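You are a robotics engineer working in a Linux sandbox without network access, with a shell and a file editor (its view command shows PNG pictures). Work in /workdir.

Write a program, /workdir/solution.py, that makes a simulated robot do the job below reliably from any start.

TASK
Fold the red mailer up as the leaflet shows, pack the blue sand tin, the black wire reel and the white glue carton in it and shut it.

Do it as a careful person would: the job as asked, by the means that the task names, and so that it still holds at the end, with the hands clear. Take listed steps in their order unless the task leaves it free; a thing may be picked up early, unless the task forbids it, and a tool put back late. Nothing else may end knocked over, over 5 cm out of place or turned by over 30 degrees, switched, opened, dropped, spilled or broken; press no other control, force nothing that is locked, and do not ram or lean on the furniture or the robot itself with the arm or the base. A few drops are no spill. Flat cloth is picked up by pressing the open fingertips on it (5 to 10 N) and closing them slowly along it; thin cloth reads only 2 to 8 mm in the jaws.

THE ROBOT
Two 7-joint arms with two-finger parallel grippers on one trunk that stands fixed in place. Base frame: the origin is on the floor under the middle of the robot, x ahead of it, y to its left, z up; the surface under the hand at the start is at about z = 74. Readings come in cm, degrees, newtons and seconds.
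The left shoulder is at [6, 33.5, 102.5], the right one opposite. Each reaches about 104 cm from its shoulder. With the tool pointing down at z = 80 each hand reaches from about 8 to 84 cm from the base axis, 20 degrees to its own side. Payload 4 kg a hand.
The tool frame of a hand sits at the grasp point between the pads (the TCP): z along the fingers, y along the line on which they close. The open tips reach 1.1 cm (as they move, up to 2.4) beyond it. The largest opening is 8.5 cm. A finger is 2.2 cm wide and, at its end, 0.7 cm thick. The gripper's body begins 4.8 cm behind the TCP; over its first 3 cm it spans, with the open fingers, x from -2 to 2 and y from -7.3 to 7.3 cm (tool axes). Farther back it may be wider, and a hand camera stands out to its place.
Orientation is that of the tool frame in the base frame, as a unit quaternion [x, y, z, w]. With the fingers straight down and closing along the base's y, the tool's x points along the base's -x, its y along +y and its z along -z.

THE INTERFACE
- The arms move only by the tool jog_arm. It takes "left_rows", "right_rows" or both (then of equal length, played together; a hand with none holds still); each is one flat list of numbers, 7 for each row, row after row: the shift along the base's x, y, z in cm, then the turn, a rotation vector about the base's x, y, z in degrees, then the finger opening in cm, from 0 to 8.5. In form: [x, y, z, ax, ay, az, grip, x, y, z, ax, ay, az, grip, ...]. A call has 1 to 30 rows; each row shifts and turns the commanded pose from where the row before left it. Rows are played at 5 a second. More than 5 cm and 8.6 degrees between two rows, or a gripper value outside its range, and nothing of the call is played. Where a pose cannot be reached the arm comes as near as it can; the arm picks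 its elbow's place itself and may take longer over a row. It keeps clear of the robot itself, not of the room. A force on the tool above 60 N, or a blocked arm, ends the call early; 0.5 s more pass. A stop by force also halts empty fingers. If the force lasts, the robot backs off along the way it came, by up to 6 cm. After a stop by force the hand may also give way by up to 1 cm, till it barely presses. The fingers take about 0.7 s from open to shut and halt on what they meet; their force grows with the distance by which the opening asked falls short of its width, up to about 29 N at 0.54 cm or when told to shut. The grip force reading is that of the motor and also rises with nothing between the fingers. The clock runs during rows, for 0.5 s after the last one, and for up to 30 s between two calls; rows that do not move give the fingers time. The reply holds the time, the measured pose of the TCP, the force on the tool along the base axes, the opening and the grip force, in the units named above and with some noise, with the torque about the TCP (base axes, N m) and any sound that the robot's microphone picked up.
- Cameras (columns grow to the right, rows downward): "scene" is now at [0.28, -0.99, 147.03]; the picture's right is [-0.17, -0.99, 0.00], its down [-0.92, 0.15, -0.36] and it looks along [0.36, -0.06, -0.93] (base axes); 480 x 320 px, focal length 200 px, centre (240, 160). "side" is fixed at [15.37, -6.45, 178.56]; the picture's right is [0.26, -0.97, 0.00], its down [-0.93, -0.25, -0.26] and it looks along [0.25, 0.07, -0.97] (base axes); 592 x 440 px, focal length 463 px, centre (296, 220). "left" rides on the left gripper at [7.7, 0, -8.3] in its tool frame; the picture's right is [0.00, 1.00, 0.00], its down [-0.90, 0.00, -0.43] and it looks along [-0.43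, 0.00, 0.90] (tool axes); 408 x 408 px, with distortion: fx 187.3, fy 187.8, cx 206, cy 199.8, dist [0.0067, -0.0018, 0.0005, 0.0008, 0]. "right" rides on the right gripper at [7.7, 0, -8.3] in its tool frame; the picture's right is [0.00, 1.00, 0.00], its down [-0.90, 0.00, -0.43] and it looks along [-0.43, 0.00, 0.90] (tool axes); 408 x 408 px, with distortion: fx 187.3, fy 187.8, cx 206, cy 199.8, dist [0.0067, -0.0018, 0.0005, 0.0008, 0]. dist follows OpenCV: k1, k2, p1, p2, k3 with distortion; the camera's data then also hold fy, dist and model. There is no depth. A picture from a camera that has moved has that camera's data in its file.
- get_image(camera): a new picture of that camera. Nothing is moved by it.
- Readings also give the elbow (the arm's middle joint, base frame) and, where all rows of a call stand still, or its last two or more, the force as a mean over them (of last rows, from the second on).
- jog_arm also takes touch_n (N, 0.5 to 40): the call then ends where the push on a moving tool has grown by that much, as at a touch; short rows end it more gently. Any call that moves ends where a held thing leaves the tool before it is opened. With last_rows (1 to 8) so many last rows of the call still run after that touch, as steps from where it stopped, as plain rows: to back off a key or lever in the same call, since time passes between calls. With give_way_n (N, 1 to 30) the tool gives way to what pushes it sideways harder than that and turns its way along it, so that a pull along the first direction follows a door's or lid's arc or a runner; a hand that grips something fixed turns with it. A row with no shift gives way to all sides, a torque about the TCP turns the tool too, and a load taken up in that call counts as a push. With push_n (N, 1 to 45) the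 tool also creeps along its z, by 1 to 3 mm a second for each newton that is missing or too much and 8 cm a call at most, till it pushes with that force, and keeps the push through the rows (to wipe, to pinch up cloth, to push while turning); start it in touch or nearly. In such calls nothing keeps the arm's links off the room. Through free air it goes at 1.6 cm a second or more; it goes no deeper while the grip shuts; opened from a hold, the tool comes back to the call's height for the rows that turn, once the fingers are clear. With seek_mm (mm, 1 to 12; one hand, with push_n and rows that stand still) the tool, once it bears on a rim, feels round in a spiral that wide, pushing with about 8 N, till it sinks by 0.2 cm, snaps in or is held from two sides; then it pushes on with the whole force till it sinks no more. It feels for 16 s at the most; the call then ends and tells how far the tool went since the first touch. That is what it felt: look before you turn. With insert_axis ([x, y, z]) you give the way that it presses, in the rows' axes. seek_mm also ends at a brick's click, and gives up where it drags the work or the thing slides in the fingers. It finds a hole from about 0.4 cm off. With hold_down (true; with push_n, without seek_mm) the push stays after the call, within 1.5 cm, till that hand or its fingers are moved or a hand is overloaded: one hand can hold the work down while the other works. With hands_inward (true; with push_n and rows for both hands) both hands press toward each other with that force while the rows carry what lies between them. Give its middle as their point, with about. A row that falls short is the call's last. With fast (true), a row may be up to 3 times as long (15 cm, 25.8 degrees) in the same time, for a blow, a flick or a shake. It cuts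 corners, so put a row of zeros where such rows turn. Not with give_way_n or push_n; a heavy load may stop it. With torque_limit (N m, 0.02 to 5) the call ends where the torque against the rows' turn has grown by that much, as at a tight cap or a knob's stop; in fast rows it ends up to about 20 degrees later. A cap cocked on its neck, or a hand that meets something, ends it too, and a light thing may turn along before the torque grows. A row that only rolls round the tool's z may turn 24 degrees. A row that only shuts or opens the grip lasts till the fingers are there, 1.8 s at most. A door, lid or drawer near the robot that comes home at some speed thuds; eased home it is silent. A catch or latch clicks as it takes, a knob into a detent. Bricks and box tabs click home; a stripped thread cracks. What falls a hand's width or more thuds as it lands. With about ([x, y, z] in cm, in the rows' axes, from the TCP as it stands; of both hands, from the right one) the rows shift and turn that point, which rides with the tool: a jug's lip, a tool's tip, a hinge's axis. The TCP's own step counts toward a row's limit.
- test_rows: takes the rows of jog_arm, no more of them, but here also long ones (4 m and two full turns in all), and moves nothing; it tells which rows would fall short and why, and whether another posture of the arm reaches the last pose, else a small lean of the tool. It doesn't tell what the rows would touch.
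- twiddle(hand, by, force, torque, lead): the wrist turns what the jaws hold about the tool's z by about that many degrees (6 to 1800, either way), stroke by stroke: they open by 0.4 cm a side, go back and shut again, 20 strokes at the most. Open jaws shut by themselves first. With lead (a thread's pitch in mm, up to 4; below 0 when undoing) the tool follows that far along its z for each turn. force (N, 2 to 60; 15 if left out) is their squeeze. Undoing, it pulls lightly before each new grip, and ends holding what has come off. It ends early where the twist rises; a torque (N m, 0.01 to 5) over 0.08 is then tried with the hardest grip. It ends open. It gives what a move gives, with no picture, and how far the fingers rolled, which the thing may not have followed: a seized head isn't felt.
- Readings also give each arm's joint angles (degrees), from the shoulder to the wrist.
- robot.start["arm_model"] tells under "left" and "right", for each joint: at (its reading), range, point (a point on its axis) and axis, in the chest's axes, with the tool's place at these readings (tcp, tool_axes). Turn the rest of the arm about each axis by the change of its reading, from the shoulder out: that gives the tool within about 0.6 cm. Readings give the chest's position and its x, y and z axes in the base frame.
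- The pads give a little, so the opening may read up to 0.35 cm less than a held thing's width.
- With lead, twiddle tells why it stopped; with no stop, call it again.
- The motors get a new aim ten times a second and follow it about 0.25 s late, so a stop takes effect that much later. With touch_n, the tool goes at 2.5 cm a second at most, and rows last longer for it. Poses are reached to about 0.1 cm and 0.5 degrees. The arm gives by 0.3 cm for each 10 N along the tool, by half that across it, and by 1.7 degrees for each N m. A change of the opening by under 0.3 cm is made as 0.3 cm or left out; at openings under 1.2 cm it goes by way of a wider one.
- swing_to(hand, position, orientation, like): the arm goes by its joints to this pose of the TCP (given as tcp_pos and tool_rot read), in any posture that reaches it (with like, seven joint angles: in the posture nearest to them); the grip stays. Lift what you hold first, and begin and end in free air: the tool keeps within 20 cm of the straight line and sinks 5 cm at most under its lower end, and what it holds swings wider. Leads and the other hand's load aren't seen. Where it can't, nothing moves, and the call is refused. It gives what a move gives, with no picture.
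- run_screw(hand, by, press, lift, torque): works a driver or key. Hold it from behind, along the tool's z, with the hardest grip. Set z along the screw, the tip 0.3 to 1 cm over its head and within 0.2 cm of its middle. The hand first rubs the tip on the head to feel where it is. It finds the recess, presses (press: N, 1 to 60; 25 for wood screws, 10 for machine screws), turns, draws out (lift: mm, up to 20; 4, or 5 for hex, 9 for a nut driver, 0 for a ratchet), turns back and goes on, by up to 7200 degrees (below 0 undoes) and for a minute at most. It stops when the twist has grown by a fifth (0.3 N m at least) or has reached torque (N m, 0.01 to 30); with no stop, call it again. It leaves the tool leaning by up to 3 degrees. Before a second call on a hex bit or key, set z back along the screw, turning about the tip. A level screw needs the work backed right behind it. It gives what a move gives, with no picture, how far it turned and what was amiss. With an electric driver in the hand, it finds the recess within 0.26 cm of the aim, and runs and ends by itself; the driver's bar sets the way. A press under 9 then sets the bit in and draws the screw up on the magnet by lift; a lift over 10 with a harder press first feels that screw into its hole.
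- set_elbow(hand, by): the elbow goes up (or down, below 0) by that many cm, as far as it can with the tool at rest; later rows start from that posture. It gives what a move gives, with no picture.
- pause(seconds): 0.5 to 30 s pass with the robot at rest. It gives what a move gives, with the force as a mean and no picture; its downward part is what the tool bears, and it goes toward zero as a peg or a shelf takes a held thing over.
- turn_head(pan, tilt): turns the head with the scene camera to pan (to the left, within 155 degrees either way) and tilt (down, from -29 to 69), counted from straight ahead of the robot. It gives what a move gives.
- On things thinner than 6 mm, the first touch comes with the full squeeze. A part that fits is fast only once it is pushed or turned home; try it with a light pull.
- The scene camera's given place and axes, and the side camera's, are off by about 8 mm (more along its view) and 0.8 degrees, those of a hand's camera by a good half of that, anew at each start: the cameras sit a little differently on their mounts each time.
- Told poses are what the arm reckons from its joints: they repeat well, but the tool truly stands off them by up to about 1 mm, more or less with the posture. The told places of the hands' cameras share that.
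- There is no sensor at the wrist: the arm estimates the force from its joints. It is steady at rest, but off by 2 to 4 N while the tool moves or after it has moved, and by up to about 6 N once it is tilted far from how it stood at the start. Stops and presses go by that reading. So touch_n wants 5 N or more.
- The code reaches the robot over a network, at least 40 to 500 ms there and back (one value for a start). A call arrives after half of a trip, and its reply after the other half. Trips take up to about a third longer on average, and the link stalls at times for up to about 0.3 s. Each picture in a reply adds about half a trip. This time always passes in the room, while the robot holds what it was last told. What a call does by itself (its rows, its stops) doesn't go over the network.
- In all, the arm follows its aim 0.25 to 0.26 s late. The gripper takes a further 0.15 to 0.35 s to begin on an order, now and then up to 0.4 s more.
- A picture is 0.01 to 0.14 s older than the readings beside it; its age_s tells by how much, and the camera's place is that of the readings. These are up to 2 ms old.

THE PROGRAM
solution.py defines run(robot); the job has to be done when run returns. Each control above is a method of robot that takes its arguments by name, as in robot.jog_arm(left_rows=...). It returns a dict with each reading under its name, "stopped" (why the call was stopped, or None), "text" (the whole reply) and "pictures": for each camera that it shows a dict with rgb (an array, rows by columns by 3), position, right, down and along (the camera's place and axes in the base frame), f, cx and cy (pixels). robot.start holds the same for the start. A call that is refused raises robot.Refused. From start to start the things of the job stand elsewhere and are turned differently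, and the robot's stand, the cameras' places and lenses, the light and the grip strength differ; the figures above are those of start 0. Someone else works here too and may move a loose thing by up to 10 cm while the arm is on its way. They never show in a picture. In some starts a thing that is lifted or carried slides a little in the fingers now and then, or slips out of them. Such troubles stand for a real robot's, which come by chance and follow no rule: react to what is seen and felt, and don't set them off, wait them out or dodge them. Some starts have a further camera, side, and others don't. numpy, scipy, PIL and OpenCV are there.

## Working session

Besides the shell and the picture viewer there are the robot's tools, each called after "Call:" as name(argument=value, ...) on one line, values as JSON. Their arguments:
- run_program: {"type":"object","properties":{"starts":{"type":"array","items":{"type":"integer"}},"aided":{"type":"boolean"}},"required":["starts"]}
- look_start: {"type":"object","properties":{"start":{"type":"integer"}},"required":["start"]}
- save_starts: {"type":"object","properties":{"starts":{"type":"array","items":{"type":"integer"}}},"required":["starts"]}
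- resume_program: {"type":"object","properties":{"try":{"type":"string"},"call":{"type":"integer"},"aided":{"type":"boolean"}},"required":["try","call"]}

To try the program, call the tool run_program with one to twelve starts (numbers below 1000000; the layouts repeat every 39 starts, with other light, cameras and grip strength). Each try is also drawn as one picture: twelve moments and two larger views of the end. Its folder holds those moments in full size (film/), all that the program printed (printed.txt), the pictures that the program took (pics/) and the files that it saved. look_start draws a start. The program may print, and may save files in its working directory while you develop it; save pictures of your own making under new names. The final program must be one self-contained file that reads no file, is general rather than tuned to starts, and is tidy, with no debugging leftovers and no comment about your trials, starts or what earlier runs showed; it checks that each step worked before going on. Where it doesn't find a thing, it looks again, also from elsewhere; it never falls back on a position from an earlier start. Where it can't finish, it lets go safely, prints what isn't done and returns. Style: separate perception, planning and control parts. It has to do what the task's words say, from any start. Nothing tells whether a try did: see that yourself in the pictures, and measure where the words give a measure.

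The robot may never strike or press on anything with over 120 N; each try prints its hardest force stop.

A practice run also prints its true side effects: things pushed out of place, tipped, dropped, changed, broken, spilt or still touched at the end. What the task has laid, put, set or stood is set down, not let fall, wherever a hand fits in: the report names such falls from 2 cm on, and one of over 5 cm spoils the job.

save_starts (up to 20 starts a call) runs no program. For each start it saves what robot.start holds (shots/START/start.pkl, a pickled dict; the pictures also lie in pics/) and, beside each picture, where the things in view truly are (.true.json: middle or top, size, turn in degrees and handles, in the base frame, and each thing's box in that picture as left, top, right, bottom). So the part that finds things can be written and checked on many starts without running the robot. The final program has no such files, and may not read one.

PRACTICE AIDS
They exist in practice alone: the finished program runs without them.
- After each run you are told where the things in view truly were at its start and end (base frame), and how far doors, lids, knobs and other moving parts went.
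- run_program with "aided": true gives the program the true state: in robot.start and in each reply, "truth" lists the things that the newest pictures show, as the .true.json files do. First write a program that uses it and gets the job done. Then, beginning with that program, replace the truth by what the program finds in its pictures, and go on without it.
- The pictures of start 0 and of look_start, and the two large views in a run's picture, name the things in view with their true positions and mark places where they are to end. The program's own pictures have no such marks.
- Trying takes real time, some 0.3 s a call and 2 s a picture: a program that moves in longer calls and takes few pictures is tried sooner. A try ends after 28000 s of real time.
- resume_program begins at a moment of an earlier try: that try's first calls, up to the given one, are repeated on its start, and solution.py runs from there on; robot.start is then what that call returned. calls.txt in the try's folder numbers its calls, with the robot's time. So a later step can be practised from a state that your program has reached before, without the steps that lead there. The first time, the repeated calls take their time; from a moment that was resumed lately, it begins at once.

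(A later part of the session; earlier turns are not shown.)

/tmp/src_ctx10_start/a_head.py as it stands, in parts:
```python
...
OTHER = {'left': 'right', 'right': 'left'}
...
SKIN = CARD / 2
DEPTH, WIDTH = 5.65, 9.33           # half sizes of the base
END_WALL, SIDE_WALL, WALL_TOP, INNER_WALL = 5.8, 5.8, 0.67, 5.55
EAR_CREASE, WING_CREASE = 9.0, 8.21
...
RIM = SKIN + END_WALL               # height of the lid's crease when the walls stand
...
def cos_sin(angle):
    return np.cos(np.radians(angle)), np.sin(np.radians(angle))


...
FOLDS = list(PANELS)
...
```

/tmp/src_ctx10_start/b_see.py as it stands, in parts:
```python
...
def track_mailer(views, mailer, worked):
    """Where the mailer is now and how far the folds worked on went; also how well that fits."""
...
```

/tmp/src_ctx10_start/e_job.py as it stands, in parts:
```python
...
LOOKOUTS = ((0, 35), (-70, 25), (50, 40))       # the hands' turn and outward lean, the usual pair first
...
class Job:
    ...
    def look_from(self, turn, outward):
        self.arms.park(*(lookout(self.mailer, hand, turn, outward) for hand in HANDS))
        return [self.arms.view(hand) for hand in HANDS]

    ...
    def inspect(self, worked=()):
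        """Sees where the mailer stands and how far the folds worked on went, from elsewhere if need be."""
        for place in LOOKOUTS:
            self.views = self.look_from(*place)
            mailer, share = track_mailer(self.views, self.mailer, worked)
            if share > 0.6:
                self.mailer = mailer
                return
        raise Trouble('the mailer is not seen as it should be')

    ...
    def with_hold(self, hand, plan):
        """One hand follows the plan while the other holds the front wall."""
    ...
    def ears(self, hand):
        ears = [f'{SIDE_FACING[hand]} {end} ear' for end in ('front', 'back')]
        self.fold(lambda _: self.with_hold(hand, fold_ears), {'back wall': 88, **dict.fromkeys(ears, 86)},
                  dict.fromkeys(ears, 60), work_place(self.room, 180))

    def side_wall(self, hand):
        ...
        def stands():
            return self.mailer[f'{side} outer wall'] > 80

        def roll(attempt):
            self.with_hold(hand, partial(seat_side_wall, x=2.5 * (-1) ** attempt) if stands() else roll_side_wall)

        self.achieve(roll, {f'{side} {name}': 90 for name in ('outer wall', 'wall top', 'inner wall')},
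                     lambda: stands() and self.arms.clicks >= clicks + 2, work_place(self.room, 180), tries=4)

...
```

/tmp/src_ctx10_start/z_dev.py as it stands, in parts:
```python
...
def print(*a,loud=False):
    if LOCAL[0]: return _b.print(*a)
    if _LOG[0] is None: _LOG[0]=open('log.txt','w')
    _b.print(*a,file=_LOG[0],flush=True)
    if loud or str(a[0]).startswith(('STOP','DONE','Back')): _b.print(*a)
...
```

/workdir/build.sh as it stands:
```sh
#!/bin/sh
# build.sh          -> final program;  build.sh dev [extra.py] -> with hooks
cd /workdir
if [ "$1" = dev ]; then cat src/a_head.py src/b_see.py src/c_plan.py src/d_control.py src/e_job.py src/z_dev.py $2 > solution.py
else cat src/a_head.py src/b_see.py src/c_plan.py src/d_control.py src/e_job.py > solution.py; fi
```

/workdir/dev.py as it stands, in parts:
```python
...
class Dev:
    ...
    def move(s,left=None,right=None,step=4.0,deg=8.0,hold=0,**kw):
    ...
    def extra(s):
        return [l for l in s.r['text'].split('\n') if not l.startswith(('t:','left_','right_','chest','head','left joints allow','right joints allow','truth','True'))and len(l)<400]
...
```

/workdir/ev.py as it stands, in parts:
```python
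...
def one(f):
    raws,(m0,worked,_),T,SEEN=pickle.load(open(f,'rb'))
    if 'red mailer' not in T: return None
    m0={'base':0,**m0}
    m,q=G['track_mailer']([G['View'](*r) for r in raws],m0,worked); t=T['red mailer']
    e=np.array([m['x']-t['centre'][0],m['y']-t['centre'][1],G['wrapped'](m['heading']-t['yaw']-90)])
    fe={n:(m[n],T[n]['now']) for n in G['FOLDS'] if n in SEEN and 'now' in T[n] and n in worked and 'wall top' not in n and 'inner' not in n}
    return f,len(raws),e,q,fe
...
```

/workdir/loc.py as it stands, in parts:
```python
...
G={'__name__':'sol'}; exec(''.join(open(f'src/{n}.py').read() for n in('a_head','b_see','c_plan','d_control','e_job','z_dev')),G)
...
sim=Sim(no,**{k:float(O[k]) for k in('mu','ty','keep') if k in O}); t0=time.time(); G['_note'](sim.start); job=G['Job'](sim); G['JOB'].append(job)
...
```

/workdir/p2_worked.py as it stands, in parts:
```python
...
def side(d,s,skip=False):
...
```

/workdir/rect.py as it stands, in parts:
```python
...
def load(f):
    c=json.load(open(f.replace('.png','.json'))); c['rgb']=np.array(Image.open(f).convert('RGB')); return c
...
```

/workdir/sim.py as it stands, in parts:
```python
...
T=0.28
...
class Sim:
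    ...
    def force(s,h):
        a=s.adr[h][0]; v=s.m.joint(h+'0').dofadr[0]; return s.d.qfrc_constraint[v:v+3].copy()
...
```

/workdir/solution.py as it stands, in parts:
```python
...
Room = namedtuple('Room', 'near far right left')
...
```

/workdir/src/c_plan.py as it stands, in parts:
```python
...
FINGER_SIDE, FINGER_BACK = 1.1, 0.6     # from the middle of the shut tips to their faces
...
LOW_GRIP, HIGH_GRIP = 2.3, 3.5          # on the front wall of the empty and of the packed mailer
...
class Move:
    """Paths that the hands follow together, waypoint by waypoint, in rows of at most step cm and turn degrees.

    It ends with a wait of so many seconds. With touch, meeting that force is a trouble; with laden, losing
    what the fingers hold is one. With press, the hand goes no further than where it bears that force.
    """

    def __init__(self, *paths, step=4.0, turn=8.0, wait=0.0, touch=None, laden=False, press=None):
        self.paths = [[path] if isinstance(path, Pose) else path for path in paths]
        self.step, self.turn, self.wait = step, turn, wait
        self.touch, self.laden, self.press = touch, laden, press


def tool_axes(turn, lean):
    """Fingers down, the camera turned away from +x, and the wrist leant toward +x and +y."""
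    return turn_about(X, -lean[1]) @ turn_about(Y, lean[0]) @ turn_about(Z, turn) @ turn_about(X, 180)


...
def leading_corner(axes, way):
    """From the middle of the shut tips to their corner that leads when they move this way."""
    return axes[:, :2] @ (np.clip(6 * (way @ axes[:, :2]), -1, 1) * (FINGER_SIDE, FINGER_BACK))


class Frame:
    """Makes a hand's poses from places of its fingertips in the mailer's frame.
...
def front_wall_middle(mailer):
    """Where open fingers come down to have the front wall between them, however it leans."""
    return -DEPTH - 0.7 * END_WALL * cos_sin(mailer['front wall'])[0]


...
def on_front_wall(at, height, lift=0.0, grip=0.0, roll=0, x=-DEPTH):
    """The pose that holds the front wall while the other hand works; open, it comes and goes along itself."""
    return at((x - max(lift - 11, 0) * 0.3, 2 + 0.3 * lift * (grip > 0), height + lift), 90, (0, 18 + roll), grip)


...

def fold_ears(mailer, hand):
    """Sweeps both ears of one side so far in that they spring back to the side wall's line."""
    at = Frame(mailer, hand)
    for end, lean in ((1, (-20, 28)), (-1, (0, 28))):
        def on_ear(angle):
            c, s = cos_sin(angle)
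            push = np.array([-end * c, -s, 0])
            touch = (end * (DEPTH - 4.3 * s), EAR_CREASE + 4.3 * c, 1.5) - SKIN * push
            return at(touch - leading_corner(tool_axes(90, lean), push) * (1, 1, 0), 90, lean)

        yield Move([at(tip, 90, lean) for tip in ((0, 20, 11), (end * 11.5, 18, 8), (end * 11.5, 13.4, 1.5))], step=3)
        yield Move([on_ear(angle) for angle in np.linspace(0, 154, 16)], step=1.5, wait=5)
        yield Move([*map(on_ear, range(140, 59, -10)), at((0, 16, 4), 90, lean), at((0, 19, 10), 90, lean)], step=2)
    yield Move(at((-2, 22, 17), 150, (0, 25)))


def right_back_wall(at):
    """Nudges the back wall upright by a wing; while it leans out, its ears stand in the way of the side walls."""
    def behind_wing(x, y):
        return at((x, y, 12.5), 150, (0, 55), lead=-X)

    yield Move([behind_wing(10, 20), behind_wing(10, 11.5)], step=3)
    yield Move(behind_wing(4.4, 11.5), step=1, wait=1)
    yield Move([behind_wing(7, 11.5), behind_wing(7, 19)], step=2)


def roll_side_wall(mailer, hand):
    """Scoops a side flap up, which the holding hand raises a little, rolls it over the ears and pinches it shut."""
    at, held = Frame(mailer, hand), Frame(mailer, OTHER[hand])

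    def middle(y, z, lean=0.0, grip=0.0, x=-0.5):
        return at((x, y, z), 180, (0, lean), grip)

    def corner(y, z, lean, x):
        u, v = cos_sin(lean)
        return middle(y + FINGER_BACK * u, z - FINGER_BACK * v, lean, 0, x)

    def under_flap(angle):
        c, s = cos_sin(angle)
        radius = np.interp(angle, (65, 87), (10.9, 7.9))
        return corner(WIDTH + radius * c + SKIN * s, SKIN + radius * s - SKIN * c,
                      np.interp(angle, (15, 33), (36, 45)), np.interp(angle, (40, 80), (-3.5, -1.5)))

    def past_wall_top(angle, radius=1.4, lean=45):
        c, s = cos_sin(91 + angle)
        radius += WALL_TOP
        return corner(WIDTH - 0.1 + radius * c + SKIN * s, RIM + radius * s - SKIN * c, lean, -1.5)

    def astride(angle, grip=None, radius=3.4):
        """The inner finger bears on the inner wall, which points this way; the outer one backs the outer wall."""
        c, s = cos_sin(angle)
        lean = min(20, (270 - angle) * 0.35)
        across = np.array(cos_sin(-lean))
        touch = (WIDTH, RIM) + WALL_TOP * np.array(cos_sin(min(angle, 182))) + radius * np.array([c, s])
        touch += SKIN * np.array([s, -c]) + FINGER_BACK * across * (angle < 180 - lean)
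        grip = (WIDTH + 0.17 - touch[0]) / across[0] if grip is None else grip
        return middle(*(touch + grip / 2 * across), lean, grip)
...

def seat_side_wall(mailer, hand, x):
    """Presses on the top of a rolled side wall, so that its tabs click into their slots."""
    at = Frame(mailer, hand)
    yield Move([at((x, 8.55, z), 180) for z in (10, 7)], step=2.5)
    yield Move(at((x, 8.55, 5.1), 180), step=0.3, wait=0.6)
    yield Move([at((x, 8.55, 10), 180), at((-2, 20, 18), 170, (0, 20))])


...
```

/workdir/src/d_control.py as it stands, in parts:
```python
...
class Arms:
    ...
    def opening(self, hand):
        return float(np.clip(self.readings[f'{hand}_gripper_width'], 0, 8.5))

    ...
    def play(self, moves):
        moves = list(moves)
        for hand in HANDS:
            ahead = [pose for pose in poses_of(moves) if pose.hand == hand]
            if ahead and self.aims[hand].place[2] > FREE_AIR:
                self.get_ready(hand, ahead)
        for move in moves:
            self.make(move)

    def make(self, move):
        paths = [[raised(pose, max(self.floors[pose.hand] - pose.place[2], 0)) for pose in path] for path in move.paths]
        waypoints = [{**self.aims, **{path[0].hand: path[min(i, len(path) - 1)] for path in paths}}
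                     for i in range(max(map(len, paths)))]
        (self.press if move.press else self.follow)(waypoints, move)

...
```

```bash
cd /workdir && ls /tmp/snap | tr '\n' ' ' | cut -c1-600; nproc; cat > earclr.py <<'E'
"""clearance between the sweeping hand and the wing in the replica"""
import sys,re
src=open('loc.py').read()
hook='''
_t=sim.tick; rec=[]
H='right' if first==3 else 'left'; W='left' if first==3 else 'right'
gs=[i for i in range(sim.m.ngeom) if sim.m.geom(i).name.startswith(H+' ') and sim.m.geom(i).name.split()[-1].rstrip('01') in('pad','prong','knuckle','link','coupler','palm','driver','camera','mount','wrist')]
def dist(n):
    g=sim.m.geom(n).id; return min((mujoco.mj_geomDistance(sim.m,sim.d,i,g,0.1,None)*100,sim.m.geom(i).name.split()[-1]) for i in gs)
def ang(n): return np.degrees(sim.d.qpos[sim.Q[sim.names.index(n)]])
nx=[0]
def tick():
    _t()
    e=ang(W+' back ear')
    if e>nx[0]-30 and nx[0]<185 and abs(G['wrapped'](job.mailer['heading']-180))<20:
        nx[0]+=14; print(f"ear {e:.0f} bw {ang('back wall'):.0f} lid {ang('lid'):.0f} wing {ang(W+' lid wing'):.0f} dw %.1f %s"%dist(W+' lid wing'),"dfe %.1f %s"%dist(W+' front ear'))
sim.tick=tick
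'''
exec(src.replace("try:\n    for i,",hook+"try:\n    for i,"))
E
export OMP_NUM_THREADS=1; ls /tmp/snap/*_3.pkl; time python earclr.py 38 3 3 nosave
```

```text
13_1.pkl 13_10.pkl 13_11.pkl 13_12.pkl 13_13.pkl 13_2.pkl 13_3.pkl 13_4.pkl 13_5.pkl 13_6.pkl 13_7.pkl 13_8.pkl 13_9.pkl 22_1.pkl 22_10.pkl 22_11.pkl 22_12.pkl 22_13.pkl 22_14.pkl 22_2.pkl 22_3.pkl 22_4.pkl 22_5.pkl 22_6.pkl 22_7.pkl 22_8.pkl 22_9.pkl 34_1.pkl 34_10.pkl 34_11.pkl 34_12.pkl 34_13.pkl 34_2.pkl 34_3.pkl 34_4.pkl 34_5.pkl 34_6.pkl 34_7.pkl 34_8.pkl 34_9.pkl 38_1.pkl 38_10.pkl 38_11.pkl 38_12.pkl 38_13.pkl 38_14.pkl 38_2.pkl 38_3.pkl 38_4.pkl 38_5.pkl 38_6.pkl 38_7.pkl 38_8.pkl 38_9.pkl 8_1.pkl 8_10.pkl 8_11.pkl 8_12.pkl 8_13.pkl 8_2.pkl 8_3.pkl 8_4.pkl 8_5.pkl 8_6.pkl 8_7.pkl 8_8.
2
/tmp/snap/13_3.pkl
/tmp/snap/22_3.pkl
/tmp/snap/34_3.pkl
/tmp/snap/38_3.pkl
/tmp/snap/8_3.pkl
 see2 t=157 (48.0,12.1,4) q=1.00 fw=82 bw=96 lfe=-42 lbe=-44 rfe=-43 rbe=-44
[3] fold the ears in with the right hand t=157
 see2 t=179 (48.9,12.0,180) q=1.00 fw=87 bw=83
ear -30 bw 96 lid 0 wing 0 dw 1.5 palm dfe 8.6 driver
ear -15 bw 108 lid 0 wing 0 dw 1.9 palm dfe 7.6 driver
ear -1 bw 107 lid 0 wing 0 dw 1.9 palm dfe 6.9 driver
ear 12 bw 105 lid 0 wing 0 dw 1.9 palm dfe 6.1 driver
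ear 27 bw 97 lid 0 wing 0 dw 2.4 palm dfe 5.4 driver
ear 40 bw 94 lid 0 wing 0 dw 2.8 palm dfe 4.6 driver
ear 54 bw 93 lid 0 wing 0 dw 3.0 palm dfe 3.7 driver
ear 68 bw 92 lid 0 wing 0 dw 2.2 driver dfe 2.9 driver
ear 82 bw 92 lid 0 wing 0 dw 1.3 driver dfe 2.2 driver
ear 96 bw 92 lid 0 wing 0 dw 0.8 driver dfe 1.7 driver
ear 110 bw 92 lid 0 wing 0 dw 1.1 driver dfe 1.2 driver
ear 124 bw 92 lid 0 wing 0 dw 0.7 driver dfe 0.0 prong0
ear 138 bw 92 lid 0 wing 0 dw 0.1 driver dfe 0.0 knuckle1
   t=198 touch: right prong~left back ear, right driver~left lid wing
   t=215 touch: right prong~left front ear, right knuckle~left front ear
   t=218 touch: right knuckle~left front ear
 see2 t=231 (49.0,12.3,180) q=1.00 bw=89 lfe=84 lbe=85
real 5 sim 231 fmax 14
real	0m6.112s
user	0m5.878s
sys	0m0.072s
```

```bash
cd /workdir && cat pinch.py; python pinch.py 035 031 027 2>&1 | tail -60; awk '$0 ~ /4(0[0-9]|[1-5][0-9])\./' runs/035_start140/calls.txt | head -50 | cut -c1-120
```

```text
import sys,glob,re
for d in [x for r in sys.argv[1:] for x in sorted(glob.glob(f'runs/{r}_start*'))]:
    try: L=open(d+'/log.txt').read().split('\n')
    except: continue
    step=None; st={}; out={}
    for l in L:
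        m=re.match(r'\[(\d+)\]',l)
        if m: step=int(m[1])
        for k,v in re.findall(r' ([lr](?:ow|wt|iw))=(-?\d+)(?![/\d])',l): st[k[1:]]=v
        m=re.match(r'    (\d+) t=\d+ [LR]\(([^)]*)\)F\(([^)]*)\)(g[\d.]+)?',l)
        if step in(5,6) and m and int(m[1]) in (12,13,14,16):
            o=out.setdefault(step,[])
            if len(o)<4: o.append(f"{m[2].split(',',1)[1] if m[1]!='16' else ''} Fz{m[3].split(',')[2]} {m[4] or ''} {st.get('wt')}/{st.get('iw')}" if m[1]!='16' else f"ow={st.get('ow')}")
    for s,o in out.items(): print(d[5:],s,' | '.join(o))
035_start117 5 -8.2,1.4 Fz6  99/59 | -8.8,1.6 Fz11 g0.91 69/111 | -8.9,1.6 Fz8 g0.91 69/111 | ow=90
035_start117 6 8.4,2.3 Fz17 g3.60 95/10 | 8.5,2.3 Fz3 g3.53 95/14 | 8.8,2.2 Fz15 g3.53 98/14 | ow=80
035_start127 5 -8.1,1.4 Fz3  99/60 | -8.8,1.5 Fz8 g0.92 72/108 | -9.0,1.6 Fz8 g0.92 72/108 | ow=90
035_start127 6 8.1,1.3 Fz2  99/60 | 8.7,1.5 Fz7 g0.92 70/110 | 9.0,1.5 Fz6 g0.92 70/110 | ow=90
035_start128 5 -8.2,1.4 Fz2  99/60 | -8.8,1.6 Fz8 g0.93 70/110 | -9.0,1.6 Fz6 g0.93 70/110 | ow=90
035_start128 6 8.1,1.3 Fz3  99/59 | 8.8,1.5 Fz8 g0.93 71/109 | 8.9,1.5 Fz7 g0.93 71/109 | ow=90
035_start129 5 -8.1,1.4 Fz3  99/59 | -8.8,1.5 Fz7 g0.92 72/108 | -9.0,1.5 Fz7 g0.92 72/108 | ow=90
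035_start129 6 8.1,1.3 Fz2  99/60 | 8.8,1.6 Fz9 g0.92 70/110 | 9.0,1.6 Fz8 g0.92 70/110 | ow=90
035_start130 5 -8.1,1.3 Fz3  99/58 | -8.4,1.4 Fz2 g2.41 94/68 | -8.9,1.5 Fz8 g0.92 72/109 | ow=90
035_start130 6 8.0,1.4 Fz3  100/59 | 8.4,1.6 Fz7 g2.15 88/76 | 8.8,1.6 Fz11 g0.92 70/110 | ow=90
035_start132 5 -8.1,1.3 Fz3  99/60 | -8.9,1.6 Fz7 g0.92 70/110 | -9.0,1.6 Fz8 g0.92 70/110 | ow=90
035_start132 6 8.2,1.3 Fz0  99/60 | 8.8,1.5 Fz7 g0.96 79/102 | 9.0,1.5 Fz7 g0.92 79/102 | ow=90
035_start135 5 -8.1,1.3 Fz3  99/59 | -8.4,1.5 Fz4 g2.16 87/77 | -9.0,1.6 Fz5 g0.92 72/108 | ow=90
035_start135 6 8.2,1.5 Fz4  99/59 | 8.4,1.6 Fz6 g2.24 91/72 | 8.9,1.7 Fz10 g0.92 70/110 | ow=90
035_start136 5 -8.0,1.4 Fz6  99/59 | -8.6,1.5 Fz11 g1.54 73/100 | -8.9,1.5 Fz8 g0.93 73/107 | ow=90
035_start136 6 8.2,1.4 Fz3  99/59 | 8.4,1.5 Fz5 g2.40 94/67 | 9.0,1.6 Fz6 g0.93 75/105 | ow=90
035_start137 5 -8.1,1.4 Fz3  98/59 | -8.8,1.5 Fz4 g0.93 71/109 | -9.0,1.5 Fz5 g0.93 71/109 | ow=90
035_start137 6 8.2,1.4 Fz4  99/60 | 8.8,1.6 Fz8 g0.93 69/111 | 9.0,1.6 Fz8 g0.93 69/111 | ow=90
035_start138 5 -8.1,1.3 Fz3  99/58 | -8.5,1.4 Fz7 g2.08 84/82 | -9.0,1.4 Fz4 g0.92 75/106 | ow=90
035_start138 6 8.2,1.4 Fz3  99/60 | 8.5,1.5 Fz9 g2.24 91/72 | 9.1,1.6 Fz9 g0.92 71/109 | ow=90
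035_start140 5 -8.1,1.3 Fz3  98/60 | -8.3,1.4 Fz5 g2.45 95/66 | -8.9,1.5 Fz7 g0.94 73/107 | ow=90
035_start140 6 8.1,1.4 Fz3  99/59 | 8.4,1.5 Fz5 g2.45 96/65 | 8.7,1.6 Fz6 g1.84 79/89 | ow=52
031_start16 5 -8.1,1.4 Fz2  98/59 | -8.8,1.5 Fz6 g0.93 71/109 | -8.9,1.4 Fz5 g0.93 71/109 | ow=90
031_start16 6 8.1,1.4 Fz3  100/59 | 8.5,1.6 Fz10 g2.16 88/77 | 8.9,1.6 Fz8 g0.93 75/105 | ow=90
031_start17 5 -8.2,1.3 Fz4  94/66 | -8.8,1.5 Fz7 g0.91 71/109 | -9.0,1.4 Fz7 g0.91 71/109 | ow=91
031_start17 6 8.2,1.3 Fz2  99/59 | 8.4,1.5 Fz4 g2.37 92/70 | 9.1,1.6 Fz8 g0.91 71/109 | ow=90
031_start34 5 -8.1,1.4 Fz4  99/60 | -8.8,1.6 Fz10 g0.92 72/108 | -9.0,1.6 Fz8 g0.92 72/108 | ow=90
031_start34 6 8.1,1.3 Fz3  99/59 | 8.8,1.6 Fz7 g0.92 70/111 | 9.0,1.6 Fz6 g0.92 70/111 | ow=90
031_start37 5 -8.0,1.4 Fz1  99/59 | -8.7,1.7 Fz13 g0.92 70/110 | -8.9,1.7 Fz12 g0.92 70/110 | ow=90
031_start37 6 8.2,1.4 Fz5  98/59 | 8.9,1.7 Fz7 g0.92 71/109 | 9.1,1.7 Fz7 g0.92 71/109 | ow=90
031_start39 5 -8.2,1.4 Fz6  99/59 | -8.6,1.5 Fz10 g1.95 82/85 | -9.0,1.5 Fz8 g0.91 71/109 | ow=90
031_start39 6 8.1,1.4 Fz3  99/60 | 8.4,1.5 Fz11 g2.08 86/80 | 8.9,1.5 Fz7 g0.91 74/107 | ow=90
031_start65 5 -8.1,1.4 Fz3  99/60 | -8.7,1.7 Fz12 g0.91 75/105 | -8.9,1.7 Fz9 g0.91 75/105 | ow=90
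031_start65 6 8.3,1.3 Fz5  99/61 | 8.9,1.5 Fz6 g0.91 72/109 | 9.1,1.5 Fz5 g0.91 72/109 | ow=90
031_start67 5 -8.1,1.3 Fz2  99/59 | -8.8,1.5 Fz7 g0.92 70/110 | -8.9,1.5 Fz3 g0.92 70/110 | ow=90
031_start67 6 8.1,1.4 Fz3  99/60 | 8.8,1.6 Fz8 g0.92 70/110 | 8.9,1.6 Fz7 g0.92 70/110 | ow=90
031_start8 5 -8.1,1.3 Fz4  99/59 | -8.8,1.6 Fz9 g0.92 69/111 | -9.0,1.6 Fz9 g0.92 69/111 | ow=90
031_start8 6 8.1,1.3 Fz2  99/61 | 8.8,1.4 Fz6 g0.92 68/112 | 9.0,1.4 Fz5 g0.92 68/112 | ow=90
027_start41 5 -8.1,1.4 Fz4  100/59 | -8.4,1.5 Fz7 g2.41 94/68 | -8.9,1.5 Fz5 g0.93 73/108 | ow=90
027_start41 6 8.2,1.3 Fz2  99/59 | 8.8,1.6 Fz5 g0.93 70/110 | 9.0,1.5 Fz7 g0.93 70/110 | ow=91
027_start43 5 -8.2,1.4 Fz4  99/60 | -8.5,1.5 Fz10 g2.20 89/74 | -9.0,1.6 Fz9 g0.92 72/108 | ow=90
027_start43 6 8.1,1.3 Fz3  99/60 | 8.8,1.6 Fz9 g0.92 71/110 | 8.9,1.6 Fz7 g0.92 71/110 | ow=90
027_start47 5 -8.2,1.4 Fz5  99/59 | -8.8,1.5 Fz8 g0.93 74/106 | -9.0,1.5 Fz9 g0.93 74/106 | ow=90
027_start47 6 8.2,1.3 Fz1  98/61 | 8.8,1.6 Fz5 g0.93 69/111 | 9.0,1.6 Fz6 g0.93 69/111 | ow=90
027_start55 5 -8.1,1.3 Fz4  99/59 | -8.4,1.5 Fz6 g2.36 93/70 | -9.0,1.5 Fz10 g0.96 72/108 | ow=90
027_start55 6 8.2,1.5 Fz2  100/59 | 8.5,1.7 Fz5 g2.28 89/75 | 9.0,1.7 Fz7 g0.96 72/108 | ow=90
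027_start68 5 -8.1,1.4 Fz5  99/60 | -8.5,1.5 Fz9 g2.05 84/82 | -9.0,1.5 Fz7 g0.92 72/108 | ow=90
027_start68 6 8.2,1.4 Fz0  99/62 | 8.7,1.7 Fz6 g0.92 70/110 | 8.9,1.6 Fz5 g0.92 70/110 | ow=90
027_start75 5 -8.2,1.4 Fz3  99/60 | -8.8,1.7 Fz9 g0.92 74/107 | -9.0,1.7 Fz10 g0.92 74/107 | ow=90
027_start75 6 8.3,1.3 Fz1  99/60 | 8.9,1.6 Fz6 g0.92 68/112 | 9.0,1.6 Fz4 g0.92 68/112 | ow=90
027_start76 5 -8.1,1.3 Fz2  99/59 | -8.7,1.5 Fz4 g1.16 69/107 | -9.0,1.5 Fz6 g0.92 72/107 | ow=90
027_start76 6 8.0,1.4 Fz3  100/59 | 8.4,1.6 Fz6 g2.21 89/75 | 8.9,1.6 Fz7 g0.92 71/109 | ow=90
171 400.3 s jog_arm
172 402.0 s jog_arm
173 402.2 s get_image
174 405.2 s jog_arm
175 408.0 s jog_arm
176 409.9 s jog_arm
177 411.6 s jog_arm
178 413.5 s jog_arm
179 414.6 s jog_arm
180 416.1 s jog_arm
181 420.0 s jog_arm
182 423.7 s jog_arm
183 425.8 s jog_arm
184 428.3 s jog_arm
185 432.3 s jog_arm
186 436.2 s jog_arm
187 437.9 s jog_arm
188 440.0 s jog_arm
189 441.4 s jog_arm
190 442.5 s jog_arm
191 443.8 s jog_arm
192 446.5 s jog_arm
193 448.5 s jog_arm
194 449.8 s jog_arm
195 451.8 s jog_arm
196 455.0 s jog_arm
197 455.2 s get_image
198 455.4 s get_image
```

```bash
cd /workdir && cp -r src src_v1 && python - <<'E'
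import re
p='src/c_plan.py'; s=open(p).read()
old=s[s.index('def fold_ears'):s.index('def right_back_wall')]
new='''def fold_ears(mailer, hand):
    """Sweeps both ears of one side so far in that they spring back to the side wall's line.

    At the back ear the hand turns along with it, so that it passes the lid's wing with its narrow side.
    """
    at = Frame(mailer, hand)
    for end, lean, most_turn in ((1, (EARL, 28), EART), (-1, (0, 28), 90)):
        def on_ear(angle):
            c, s = cos_sin(angle)
            push, turn = np.array([-end * c, -s, 0]), min(90 + angle, most_turn)
            touch = (end * (DEPTH - 4.3 * s), EAR_CREASE + 4.3 * c, 1.5) - SKIN * push
            return at(touch - leading_corner(tool_axes(turn, lean), push) * (1, 1, 0), turn, lean)

        yield Move([at(tip, 90, lean) for tip in ((0, 20, 11), (end * 11.5, 18, 8), (end * 11.5, 13.4, 1.5))], step=3)
        yield Move([on_ear(angle) for angle in np.linspace(0, EARA if end > 0 else 154, 16)], step=1.5, wait=5)
        yield Move([*map(on_ear, range(140, 59, -10)), at((0, 16, 4), 90, lean), at((0, 19, 10), 90, lean)], step=2)
    yield Move(at((-2, 22, 17), 150, (0, 25)))


import os
EARL,EART,EARA=eval(os.environ.get('EAR','-20,90,154'))
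'''
open(p,'w').write(s.replace(old,new))
E
export OMP_NUM_THREADS=1; for e in -20,150,154 -14,150,154 -14,160,154 -17,140,154; do echo "== $e"; EAR=$e python earclr.py 38 3 3 nosave | tail -n +4 | cut -c1-150; done
```

```text
== -20,150,154
ear -30 bw 96 lid 0 wing 0 dw 1.5 palm dfe 8.6 driver
ear -15 bw 108 lid 0 wing 0 dw 1.9 palm dfe 7.6 driver
ear -2 bw 104 lid 0 wing 0 dw 1.9 palm dfe 6.7 driver
ear 12 bw 97 lid 0 wing 0 dw 2.3 palm dfe 5.8 driver
ear 26 bw 89 lid 0 wing 0 dw 3.4 palm dfe 5.0 driver
ear 40 bw 81 lid -0 wing 0 dw 5.1 palm dfe 0.0 knuckle1
ear 54 bw 79 lid -0 wing 0 dw 5.6 link1 dfe 0.0 knuckle1
ear 68 bw 80 lid -0 wing 0 dw 5.7 link0 dfe 3.7 coupler1
ear 82 bw 81 lid -0 wing 0 dw 5.8 link0 dfe 2.6 coupler1
ear 96 bw 81 lid -0 wing 0 dw 5.5 link0 dfe 2.0 coupler1
ear 110 bw 81 lid -0 wing 0 dw 5.1 link0 dfe 2.2 coupler1
ear 124 bw 81 lid -0 wing 0 dw 4.5 link0 dfe 2.1 camera
ear 138 bw 81 lid -0 wing 0 dw 3.8 link0 dfe 0.0 coupler1
   t=198 touch: right prong~left back ear
   t=217 touch: right prong~left front ear, right knuckle~left front ear
   t=221 touch: right knuckle~left front ear
 see2 t=233 (48.8,12.4,181) q=1.00 bw=83 lfe=84 lbe=85
real 6 sim 233 fmax 14
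== -14,150,154
ear -30 bw 95 lid -0 wing 0 dw 0.0 driver dfe 9.5 driver
ear -16 bw 103 lid -0 wing 0 dw 1.9 palm dfe 8.6 driver
ear -2 bw 100 lid -0 wing 0 dw 0.0 driver dfe 7.7 driver
ear 12 bw 93 lid -0 wing 0 dw 2.3 palm dfe 6.9 driver
ear 26 bw 86 lid -0 wing 0 dw 3.2 palm dfe 6.0 driver
ear 40 bw 80 lid -0 wing 0 dw 4.4 palm dfe 5.3 driver
ear 54 bw 79 lid -0 wing 0 dw 4.9 palm dfe 5.3 knuckle1
ear 68 bw 81 lid -0 wing 0 dw 4.9 palm dfe 4.2 knuckle1
ear 82 bw 81 lid -0 wing 0 dw 5.0 palm dfe 0.0 link0
ear 96 bw 81 lid -0 wing 0 dw 4.8 palm dfe 0.0 link1
ear 110 bw 81 lid -0 wing 0 dw 4.5 palm dfe 2.7 coupler1
ear 124 bw 81 lid -0 wing 0 dw 4.0 palm dfe 2.9 camera
ear 138 bw 81 lid -0 wing 0 dw 3.4 link0 dfe 2.3 camera
   t=198 touch: right prong~left back ear
   t=217 touch: right prong~left front ear, right knuckle~left front ear
   t=220 touch: right knuckle~left front ear
 see2 t=233 (48.8,12.4,181) q=1.00 bw=83 lfe=84 lbe=85
real 6 sim 233 fmax 14
== -14,160,154
ear -30 bw 95 lid -0 wing 0 dw 0.0 driver dfe 9.5 driver
ear -16 bw 103 lid -0 wing 0 dw 1.9 palm dfe 8.6 driver
ear -2 bw 100 lid -0 wing 0 dw 0.0 driver dfe 7.7 driver
ear 12 bw 93 lid -0 wing 0 dw 2.3 palm dfe 6.9 driver
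ear 26 bw 86 lid -0 wing 0 dw 3.2 palm dfe 6.0 driver
ear 40 bw 80 lid -0 wing 0 dw 4.4 palm dfe 5.3 driver
ear 54 bw 79 lid -0 wing 0 dw 5.0 palm dfe 5.3 knuckle1
ear 68 bw 80 lid -0 wing 0 dw 4.6 palm dfe 4.6 knuckle1
ear 83 bw 81 lid -0 wing 0 dw 5.0 palm dfe 3.3 knuckle1
ear 96 bw 81 lid -0 wing 0 dw 5.0 palm dfe 2.9 coupler1
ear 110 bw 81 lid -0 wing 0 dw 4.7 palm dfe 3.0 link1
ear 124 bw 81 lid -0 wing 0 dw 4.1 palm dfe 2.9 camera
ear 138 bw 81 lid -0 wing 0 dw 3.4 palm dfe 0.0 coupler0
   t=198 touch: right prong~left back ear
   t=217 touch: right prong~left front ear, right knuckle~left front ear
   t=221 touch: right knuckle~left front ear
 see2 t=233 (48.8,12.4,181) q=1.00 bw=83 lfe=84 lbe=85
real 6 sim 233 fmax 14
== -17,140,154
ear -30 bw 96 lid -0 wing 0 dw 1.6 palm dfe 9.0 driver
ear -16 bw 105 lid 0 wing 0 dw 1.9 palm dfe 8.1 driver
ear -2 bw 102 lid -0 wing 0 dw 1.9 palm dfe 7.2 driver
ear 12 bw 95 lid 0 wing 0 dw 2.3 palm dfe 6.4 driver
ear 26 bw 88 lid 0 wing 0 dw 3.3 palm dfe 5.5 driver
ear 40 bw 81 lid -0 wing 0 dw 4.7 palm dfe 4.7 driver
ear 54 bw 81 lid -0 wing 0 dw 5.1 palm dfe 0.0 pad1
ear 68 bw 83 lid -0 wing 0 dw 5.1 palm dfe 3.9 driver
ear 82 bw 83 lid -0 wing 0 dw 5.1 palm dfe 3.1 coupler1
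ear 96 bw 83 lid -0 wing 0 dw 4.9 palm dfe 2.4 coupler1
ear 110 bw 83 lid -0 wing 0 dw 4.5 link0 dfe 2.2 coupler1
ear 124 bw 82 lid -0 wing 0 dw 3.9 knuckle0 dfe 0.0 link0
ear 138 bw 82 lid -0 wing 0 dw 3.3 knuckle0 dfe 1.9 camera
   t=198 touch: right prong~left back ear
   t=217 touch: right prong~left front ear, right knuckle~left front ear
   t=220 touch: right knuckle~left front ear
 see2 t=232 (48.8,12.4,180) q=1.00 bw=84 lfe=84 lbe=85
real 6 sim 232 fmax 14
```

```bash
cd /workdir && python - <<'E'
p='src/c_plan.py'; s=open(p).read()
s=s.replace("((1, (EARL, 28), EART),","((1, (-18, 28), 140),").replace("np.linspace(0, EARA if end > 0 else 154, 16)","np.linspace(0, 154, 16)")
s=s.replace("import os\nEARL,EART,EARA=eval(os.environ.get('EAR','-20,90,154'))\n","")

old=s[s.index('def right_back_wall'):s.index('def seat_side_wall')]
new='''def right_back_wall(at):
    """Nudges the back wall upright by a wing; while it leans out, its ears stand in the way of the side walls."""
    def behind_wing(x, y):
        return at((x, y, 12.5), 150, (0, 55), lead=-X)

    yield Move([behind_wing(10, 20), behind_wing(10, 11.5)], step=3)
    yield Move(behind_wing(4.4, 11.5), step=1, wait=1)
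    yield Move([behind_wing(7, 11.5), behind_wing(7, 19)], step=2)


def across_side(at, y, z, lean=0.0, grip=0.0, x=-0.5):
    """A pose whose fingers close across a side wall."""
    return at((x, y, z), 180, (0, lean), grip)


def astride_side(at, angle, grip=None, radius=3.4):
    """The inner finger bears on the inner wall, which points this way; the outer one backs the outer wall."""
    c, s = cos_sin(angle)
    lean = min(20, (270 - angle) * 0.35)
    across = np.array(cos_sin(-lean))
    touch = (WIDTH, RIM) + WALL_TOP * np.array(cos_sin(min(angle, 182))) + radius * np.array([c, s])
    touch += SKIN * np.array([s, -c]) + FINGER_BACK * across * (angle < 180 - lean)
    grip = (WIDTH + 0.17 - touch[0]) / across[0] if grip is None else grip
    return across_side(at, *(touch + grip / 2 * across), lean, grip)


def scoop_side_flap(at, held):
    """Scoops a flat side flap up, which the holding hand raises a little, and bends it over the ears."""
    def corner(y, z, lean, x):
        u, v = cos_sin(lean)
        return across_side(at, y + FINGER_BACK * u, z - FINGER_BACK * v, lean, 0, x)

    def under_flap(angle):
        c, s = cos_sin(angle)
        radius = np.interp(angle, (65, 87), (10.9, 7.9))
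        return corner(WIDTH + radius * c + SKIN * s, SKIN + radius * s - SKIN * c,
                      np.interp(angle, (15, 33), (36, 45)), np.interp(angle, (40, 80), (-3.5, -1.5)))

    def past_wall_top(angle, radius=1.4, lean=45):
        c, s = cos_sin(91 + angle)
        radius += WALL_TOP
        return corner(WIDTH - 0.1 + radius * c + SKIN * s, RIM + radius * s - SKIN * c, lean, -1.5)

    yield Move(across_side(at, 24, 12, 30, 0, -3.5))
    yield Move(corner(22.5, 2.2, 36, -3.5), on_front_wall(held, LOW_GRIP, 2.5, roll=4), step=2)
    yield Move(corner(20.3, 2.2, 36, -3.5), step=1.5)
    yield Move(on_front_wall(held, LOW_GRIP), step=0.7)
    yield Move([under_flap(angle) for angle in (17, 25, 33, 41, 49, 57, 65, 72, 78, 83, 87, 90)], step=1.5)
    yield Move([past_wall_top(angle) for angle in range(10, 61, 10)], step=0.3, wait=0.6)
    yield Move([past_wall_top(60, 2.3, 35), astride_side(at, 148, 0)], step=0.5)
    yield Move([astride_side(at, 148, 0.6 * i) for i in range(1, 8)], wait=0.4)
    yield Move([astride_side(at, angle, 4.3) for angle in (160, 170, 180)], step=0.35, turn=3)


def catch_side_flap(at):
    """Takes a side flap that has sprung back curled between the open fingers, and stands it up again."""
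    def under_wall(angle, radius=4.6, back=0.0):
        lean, grip = np.interp(angle, (50, 90), (45, 30)), 8.0
        (c, s), (u, v) = cos_sin(angle), cos_sin(lean)
        return across_side(at, WIDTH + radius * c + SKIN * s - grip / 2 * u + back * v,
                           SKIN + radius * s - SKIN * c + grip / 2 * v + back * u, lean, grip)

    yield Move([under_wall(7, 7, back) for back in (12, 0)], step=2)
    yield Move([under_wall(angle) for angle in np.linspace(10, 90, 11)], step=0.8)
    yield Move([astride_side(at, 180, 8.0)._replace(place=under_wall(90).place), astride_side(at, 180, 4.3)], step=0.3, turn=3)


def pinch_side_wall(at):
    """Curls the inner wall down and pinches it shut; the hand rocks till the tabs have slid over the base."""
    def pinch(y, z, lean=0):
        return across_side(at, y, z, lean, 1.0)._replace(grip=0.0)

    yield Move([astride_side(at, angle) for angle in (190, 200, 210)], step=0.35, turn=3)
    yield Move([astride_side(at, angle, radius=np.interp(angle, (210, 250), (3.4, 4.9)))
                for angle in range(215, 251, 5)], step=0.25, turn=3)
    yield Move(across_side(at, 8.6, 1.15, 0, 1.8)._replace(grip=0.0), step=0.3, wait=0.8)
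    for lean, enough in ((4, 0), (6, 1.15), (8, 1.15), (10, 1.15)):
        yield Move([pinch(8.8, 1.3, lean), pinch(9, 1.3), pinch(9, 1.15)], step=0.3, turn=2, wait=0.4, till=enough)
    yield Move(across_side(at, 9, 1.4, 0, 3.2), wait=0.6)
    yield Move(across_side(at, 9, 8, 0, 3.2))


def roll_side_wall(mailer, hand, curled):
    """Rolls a side flap over the ears till its tabs are in their slots."""
    at = Frame(mailer, hand)
    yield from right_back_wall(at)
    yield from catch_side_flap(at) if curled else scoop_side_flap(at, Frame(mailer, OTHER[hand]))
    yield from pinch_side_wall(at)
    yield from seat_side_wall(mailer, hand, 0.0)


'''
s=s.replace(old,new)
s=s.replace('''    what the fingers hold is one. With press, the hand goes no further than where it bears that force.
    """

    def __init__(self, *paths, step=4.0, turn=8.0, wait=0.0, touch=None, laden=False, press=None):''','''    what the fingers hold is one. With press, the hand goes no further than where it bears that force.
    With till, the move is left out once the fingers have shut to that opening.
    """

    def __init__(self, *paths, step=4.0, turn=8.0, wait=0.0, touch=None, laden=False, press=None, till=0.0):''')
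s=s.replace("self.touch, self.laden, self.press = touch, laden, press","self.touch, self.laden, self.press, self.till = touch, laden, press, till")
s=s.replace('''    """Where open fingers come down to have the front wall between them, however it leans."""
    return -DEPTH - 0.7 * END_WALL * cos_sin(mailer['front wall'])[0]''','''    """Where open fingers come down to have the front wall between them, however it leans or the base is rocked."""
    base, wall = mailer['base'], mailer['base'] + mailer['front wall']
    return DEPTH - 2 * DEPTH * cos_sin(base)[0] - 0.7 * END_WALL * cos_sin(wall)[0]''')
open(p,'w').write(s)

p='src/d_control.py'; s=open(p).read()
s=s.replace('''        for move in moves:
            self.make(move)
''','''        for move in moves:
            if self.opening(move.paths[0][0].hand) >= move.till:
                self.make(move)
''')
open(p,'w').write(s)

p='src/e_job.py'; s=open(p).read()
s=s.replace('''        def roll(attempt):
            self.with_hold(hand, partial(seat_side_wall, x=2.5 * (-1) ** attempt) if stands() else roll_side_wall)
''','''        def roll(attempt):
            curled = self.mailer[f'{side} wall top'] + self.mailer[f'{side} inner wall'] > 60
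            self.with_hold(hand, partial(seat_side_wall, x=2.5 * (-1) ** attempt) if stands()
                           else partial(roll_side_wall, curled=curled))
''')
s=s.replace('''        """Sees where the mailer stands and how far the folds worked on went, from elsewhere if need be."""
        for place in LOOKOUTS:
            self.views = self.look_from(*place)
            mailer, share = track_mailer(self.views, self.mailer, worked)
            if share > 0.6:
                self.mailer = mailer
                return
''','''        """Sees where the mailer stands and how far the folds worked on went; else looks at all, from elsewhere."""
        may_rock = 10 < self.mailer['back wall'] < 60
        worked = [name for name in FOLDS if name in worked or name == 'base' and may_rock]
        for place, folds in zip(LOOKOUTS, (worked, worked, FOLDS)):
            self.views = self.look_from(*place)
            mailer, share = track_mailer(self.views, self.mailer, folds)
            if share > 0.6:
                self.mailer = mailer
                return
''')
open(p,'w').write(s)
E
diff <(cat src_v1/e_job.py) src/e_job.py; cat ev.py | head -40
```

```text
53,54c53,56
<         """Sees where the mailer stands and how far the folds worked on went, from elsewhere if need be."""
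<         for place in LOOKOUTS:
---
>         """Sees where the mailer stands and how far the folds worked on went; else looks at all, from elsewhere."""
>         may_rock = 10 < self.mailer['back wall'] < 60
>         worked = [name for name in FOLDS if name in worked or name == 'base' and may_rock]
>         for place, folds in zip(LOOKOUTS, (worked, worked, FOLDS)):
56c58
<             mailer, share = track_mailer(self.views, self.mailer, worked)
---
>             mailer, share = track_mailer(self.views, self.mailer, folds)
140c142,144
<             self.with_hold(hand, partial(seat_side_wall, x=2.5 * (-1) ** attempt) if stands() else roll_side_wall)
---
>             curled = self.mailer[f'{side} wall top'] + self.mailer[f'{side} inner wall'] > 60
>             self.with_hold(hand, partial(seat_side_wall, x=2.5 * (-1) ** attempt) if stands()
>                            else partial(roll_side_wall, curled=curled))
"""ev.py [runs..] [v]: re-runs track_mailer on dumped views; error statistics against truth"""
import sys,pickle,glob,os,numpy as np
os.environ['OMP_NUM_THREADS']='1'
G={}; exec(''.join(open(f'/workdir/src/{n}.py').read() for n in('a_head','b_see')),G); G['cv2'].setNumThreads(1)
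def ab(n): return ''.join(w[0] for w in n.split()) if n!='lid' else n
def one(f):
    raws,(m0,worked,_),T,SEEN=pickle.load(open(f,'rb'))
    if 'red mailer' not in T: return None
    m0={'base':0,**m0}
    m,q=G['track_mailer']([G['View'](*r) for r in raws],m0,worked); t=T['red mailer']
    e=np.array([m['x']-t['centre'][0],m['y']-t['centre'][1],G['wrapped'](m['heading']-t['yaw']-90)])
    fe={n:(m[n],T[n]['now']) for n in G['FOLDS'] if n in SEEN and 'now' in T[n] and n in worked and 'wall top' not in n and 'inner' not in n}
    return f,len(raws),e,q,fe
if __name__=='__main__':
    R=[a for a in sys.argv[1:] if a!='v'] or ['026']
    F=sorted(f for r in R for f in glob.glob(f'runs/{r}*/*track.pkl'))
    from multiprocessing import Pool
    with Pool(2) as P: O=[o for o in P.map(one,F,4) if o]
    for n in(2,1):
        E=np.array([o[2] for o in O if o[1]==n]); Q=np.array([o[3] for o in O if o[1]==n])
        print(n,'views',len(E),'rms',E.std(0).round(2),'p95',np.percentile(abs(E),95,axis=0).round(2),'max',abs(E).max(0).round(2),'q min/p5/med',np.percentile(Q,[0,5,50]).round(2))
    A=np.array([abs(a-b) for o in O for a,b in o[4].values()]); print('folds',len(A),'p50/p95/max',np.percentile(A,[50,95,100]).round(1))
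    k=0
    for f,n,e,q,fe in O:
        bad={ab(k):f'{a:.0f}/{b:.0f}' for k,(a,b) in fe.items() if abs(a-b)>7}
        if (np.hypot(*e[:2])>0.4 or abs(e[2])>1.6 or q<0.68 or bad) and (k:=k+1)<(99 if 'v' in sys.argv else 12): print(f[5:-10].replace('_start','.'),n,e.round(2),f'{q:.2f}',bad or '')
    print(k,'outliers')
```

```bash
cd /workdir && python - <<'E'
p='src/e_job.py'; s=open(p).read()
s=s.replace('''        may_rock = 10 < self.mailer['back wall'] < 60
        worked = [name for name in FOLDS if name in worked or name == 'base' and may_rock]
''','''        if 10 < self.mailer['back wall'] < 60:      # the blank may have rocked onto its lid
            worked = ['base', *worked]
''')
open(p,'w').write(s)
E
cat > /tmp/t131.py <<'E'
import sys,pickle,glob,time,numpy as np
G={}; exec(''.join(open(f'/workdir/src/{n}.py').read() for n in('a_head','b_see')),G)
def ab(n): return ''.join(w[0] for w in n.split()) if n!='lid' else n
def go(f,w):
    raws,(m0,worked,_),T,SEEN=pickle.load(open(f,'rb')); t0=time.time()
    m,q=G['track_mailer']([G['View'](*r) for r in raws],m0,w(worked)); t=T['red mailer']
    print(f[-28:],f'{time.time()-t0:.0f}s q={q:.2f}',np.round([m['x']-t['centre'][0],m['y']-t['centre'][1],G['wrapped'](m['heading']-t['yaw']-90)],2),*[f"{ab(n)}={m[n]:.0f}/{T[n]['now']:.0f}" for n in G['FOLDS'] if n in T and 'now' in T[n] and abs(m[n]-T[n]['now'])>7],f"base={m['base']:.0f}")
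F=sorted(glob.glob('/workdir/runs/035_start131/*track.pkl'))[-3:]
for f in F: go(f,lambda w:['base',*w]); go(f,lambda w:G['FOLDS'])
for f in sorted(glob.glob('/workdir/runs/035_start127/*track.pkl'))[::3]: go(f,lambda w:G['FOLDS'])
E
OMP_NUM_THREADS=1 python /tmp/t131.py; export OMP_NUM_THREADS=1; python loc.py 38 3 6 nosave | cut -c1-160
```

```text
s/035_start131/005_track.pkl 0s q=0.87 [-0.04 -0.01  0.76] base=-1
s/035_start131/005_track.pkl 2s q=0.87 [-0.05 -0.03  0.76] rfe=76/-45 base=-1
s/035_start131/006_track.pkl 0s q=0.81 [-0.01  0.01  0.76] base=-1
s/035_start131/006_track.pkl 5s q=0.68 [ 0.03 -0.04  0.9 ] fw=-62/84 low=7/0 rlw=51/1 base=-3
s/035_start131/007_track.pkl 0s q=0.77 [-0.09 -0.07  0.78] base=-1
s/035_start131/007_track.pkl 5s q=0.77 [-0.1  -0.07  0.78] base=-1
s/035_start127/002_track.pkl 2s q=0.95 [ 0.06  0.06 -0.18] base=1
s/035_start127/005_track.pkl 2s q=0.94 [-0.01  0.1   0.2 ] base=-0
s/035_start127/008_track.pkl 2s q=0.89 [ 0.09  0.03 -0.02] base=1
s/035_start127/011_track.pkl 2s q=0.90 [0.1  0.06 0.36] base=-1
s/035_start127/014_track.pkl 1s q=0.72 [ 0.19  0.04 -0.14] base=-0
s/035_start127/017_track.pkl 2s q=0.93 [0.12 0.07 0.43] base=1
s/035_start127/031_track.pkl 2s q=0.90 [0.17 0.06 0.75] base=1
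s/035_start127/041_track.pkl 3s q=0.67 [ 0.11  0.03 -0.12] base=-1
s/035_start127/044_track.pkl 2s q=0.92 [0.08 0.05 0.72] base=1
s/035_start127/047_track.pkl 2s q=0.89 [0.13 0.15 0.43] base=2
 see2 t=157 (48.0,12.1,4) q=1.00 fw=82 bw=96 lfe=-42 lbe=-44 rfe=-43 rbe=-44
[3] fold the ears in with the right hand t=157
 see2 t=179 (48.9,12.0,180) q=1.00 fw=87 bw=83
   t=198 touch: right prong~left back ear
   t=217 touch: right prong~left front ear, right knuckle~left front ear
   t=220 touch: right knuckle~left front ear
 see2 t=232 (48.8,12.4,180) q=1.00 bw=84 lfe=84 lbe=85
[4] fold the ears in with the left hand t=232
   t=251 touch: left prong~right back ear
   t=270 touch: left prong~right front ear, left knuckle~right front ear
   t=273 touch: left knuckle~right front ear
 see2 t=286 (48.9,12.1,180) q=1.00 bw=84 rfe=84 rbe=85
[5] roll a side wall with the left hand t=286
   t=299 touch: left prong~right lid wing
   t=305 touch: left prong~right inner wall
   t=307 touch: left prong~right inner wall
   t=328 heard: click, click
 see2 t=345 (48.9,11.7,180) q=1.00 bw=90 rfe=89 rbe=89 row=89 rwt=92 riw=88
[6] roll a side wall with the right hand t=345
   t=353 swing right [ 30  21  27  93 -47  72  12] off 0
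   t=367 touch: right prong~left inner wall
   t=388 heard: click, click
 see2 t=405 (48.9,12.1,180) q=1.00 lfe=89 lbe=89 low=89 lwt=92 liw=88
real 20 sim 405 fmax 14
```

```bash
cd /workdir
cat > mkres.py <<'E'
"""mkres.py RUN STEP LAST [body] -> /tmp/extra.py : resume with the job state saved at that step; body (python, has job, A, m) runs first"""
import sys,pickle,textwrap,numpy as np
run,step,last=sys.argv[1],int(sys.argv[2]),int(sys.argv[3]); body=sys.argv[4] if len(sys.argv)>4 else 'pass'
m,room=pickle.load(open(f'runs/{run}/state{step}.pkl','rb'))
m={k:float(v) for k,v in m.items()}; room=tuple(map(float,room))
open('/tmp/extra.py','w').write(f'''
FIRST,LAST={step},{last}
def RESUME(job):
    job.mailer={m!r}; job.room=Room(*{room!r}); A=job.arms; m=job.mailer
{textwrap.indent(body,'    ')}
''')
E
python mkres.py 035_start140 6 6 "
at=Frame(m,'right'); moves=list(roll_side_wall(m,'right',False))
A.aims={'right':at((-0.5,9,1.15),180,(0,0),1.0)._replace(grip=0.0),'left':on_front_wall(Frame(m,'left'),LOW_GRIP)}
k=[i for i,v in enumerate(moves) if v.till][0]
A.play(moves[k:]); A.play(let_go(m,'left',LOW_GRIP))
u={f'left {n}':90 for n in ('outer wall','wall top','inner wall')}; m.update(u); job.inspect(list(u)); print('DONE clicks',A.clicks); globals()['LAST']=0
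" && ./build.sh dev /tmp/extra.py && python -c "import ast;ast.parse(open('/workdir/solution.py').read())"
```

```text
(no output)
```

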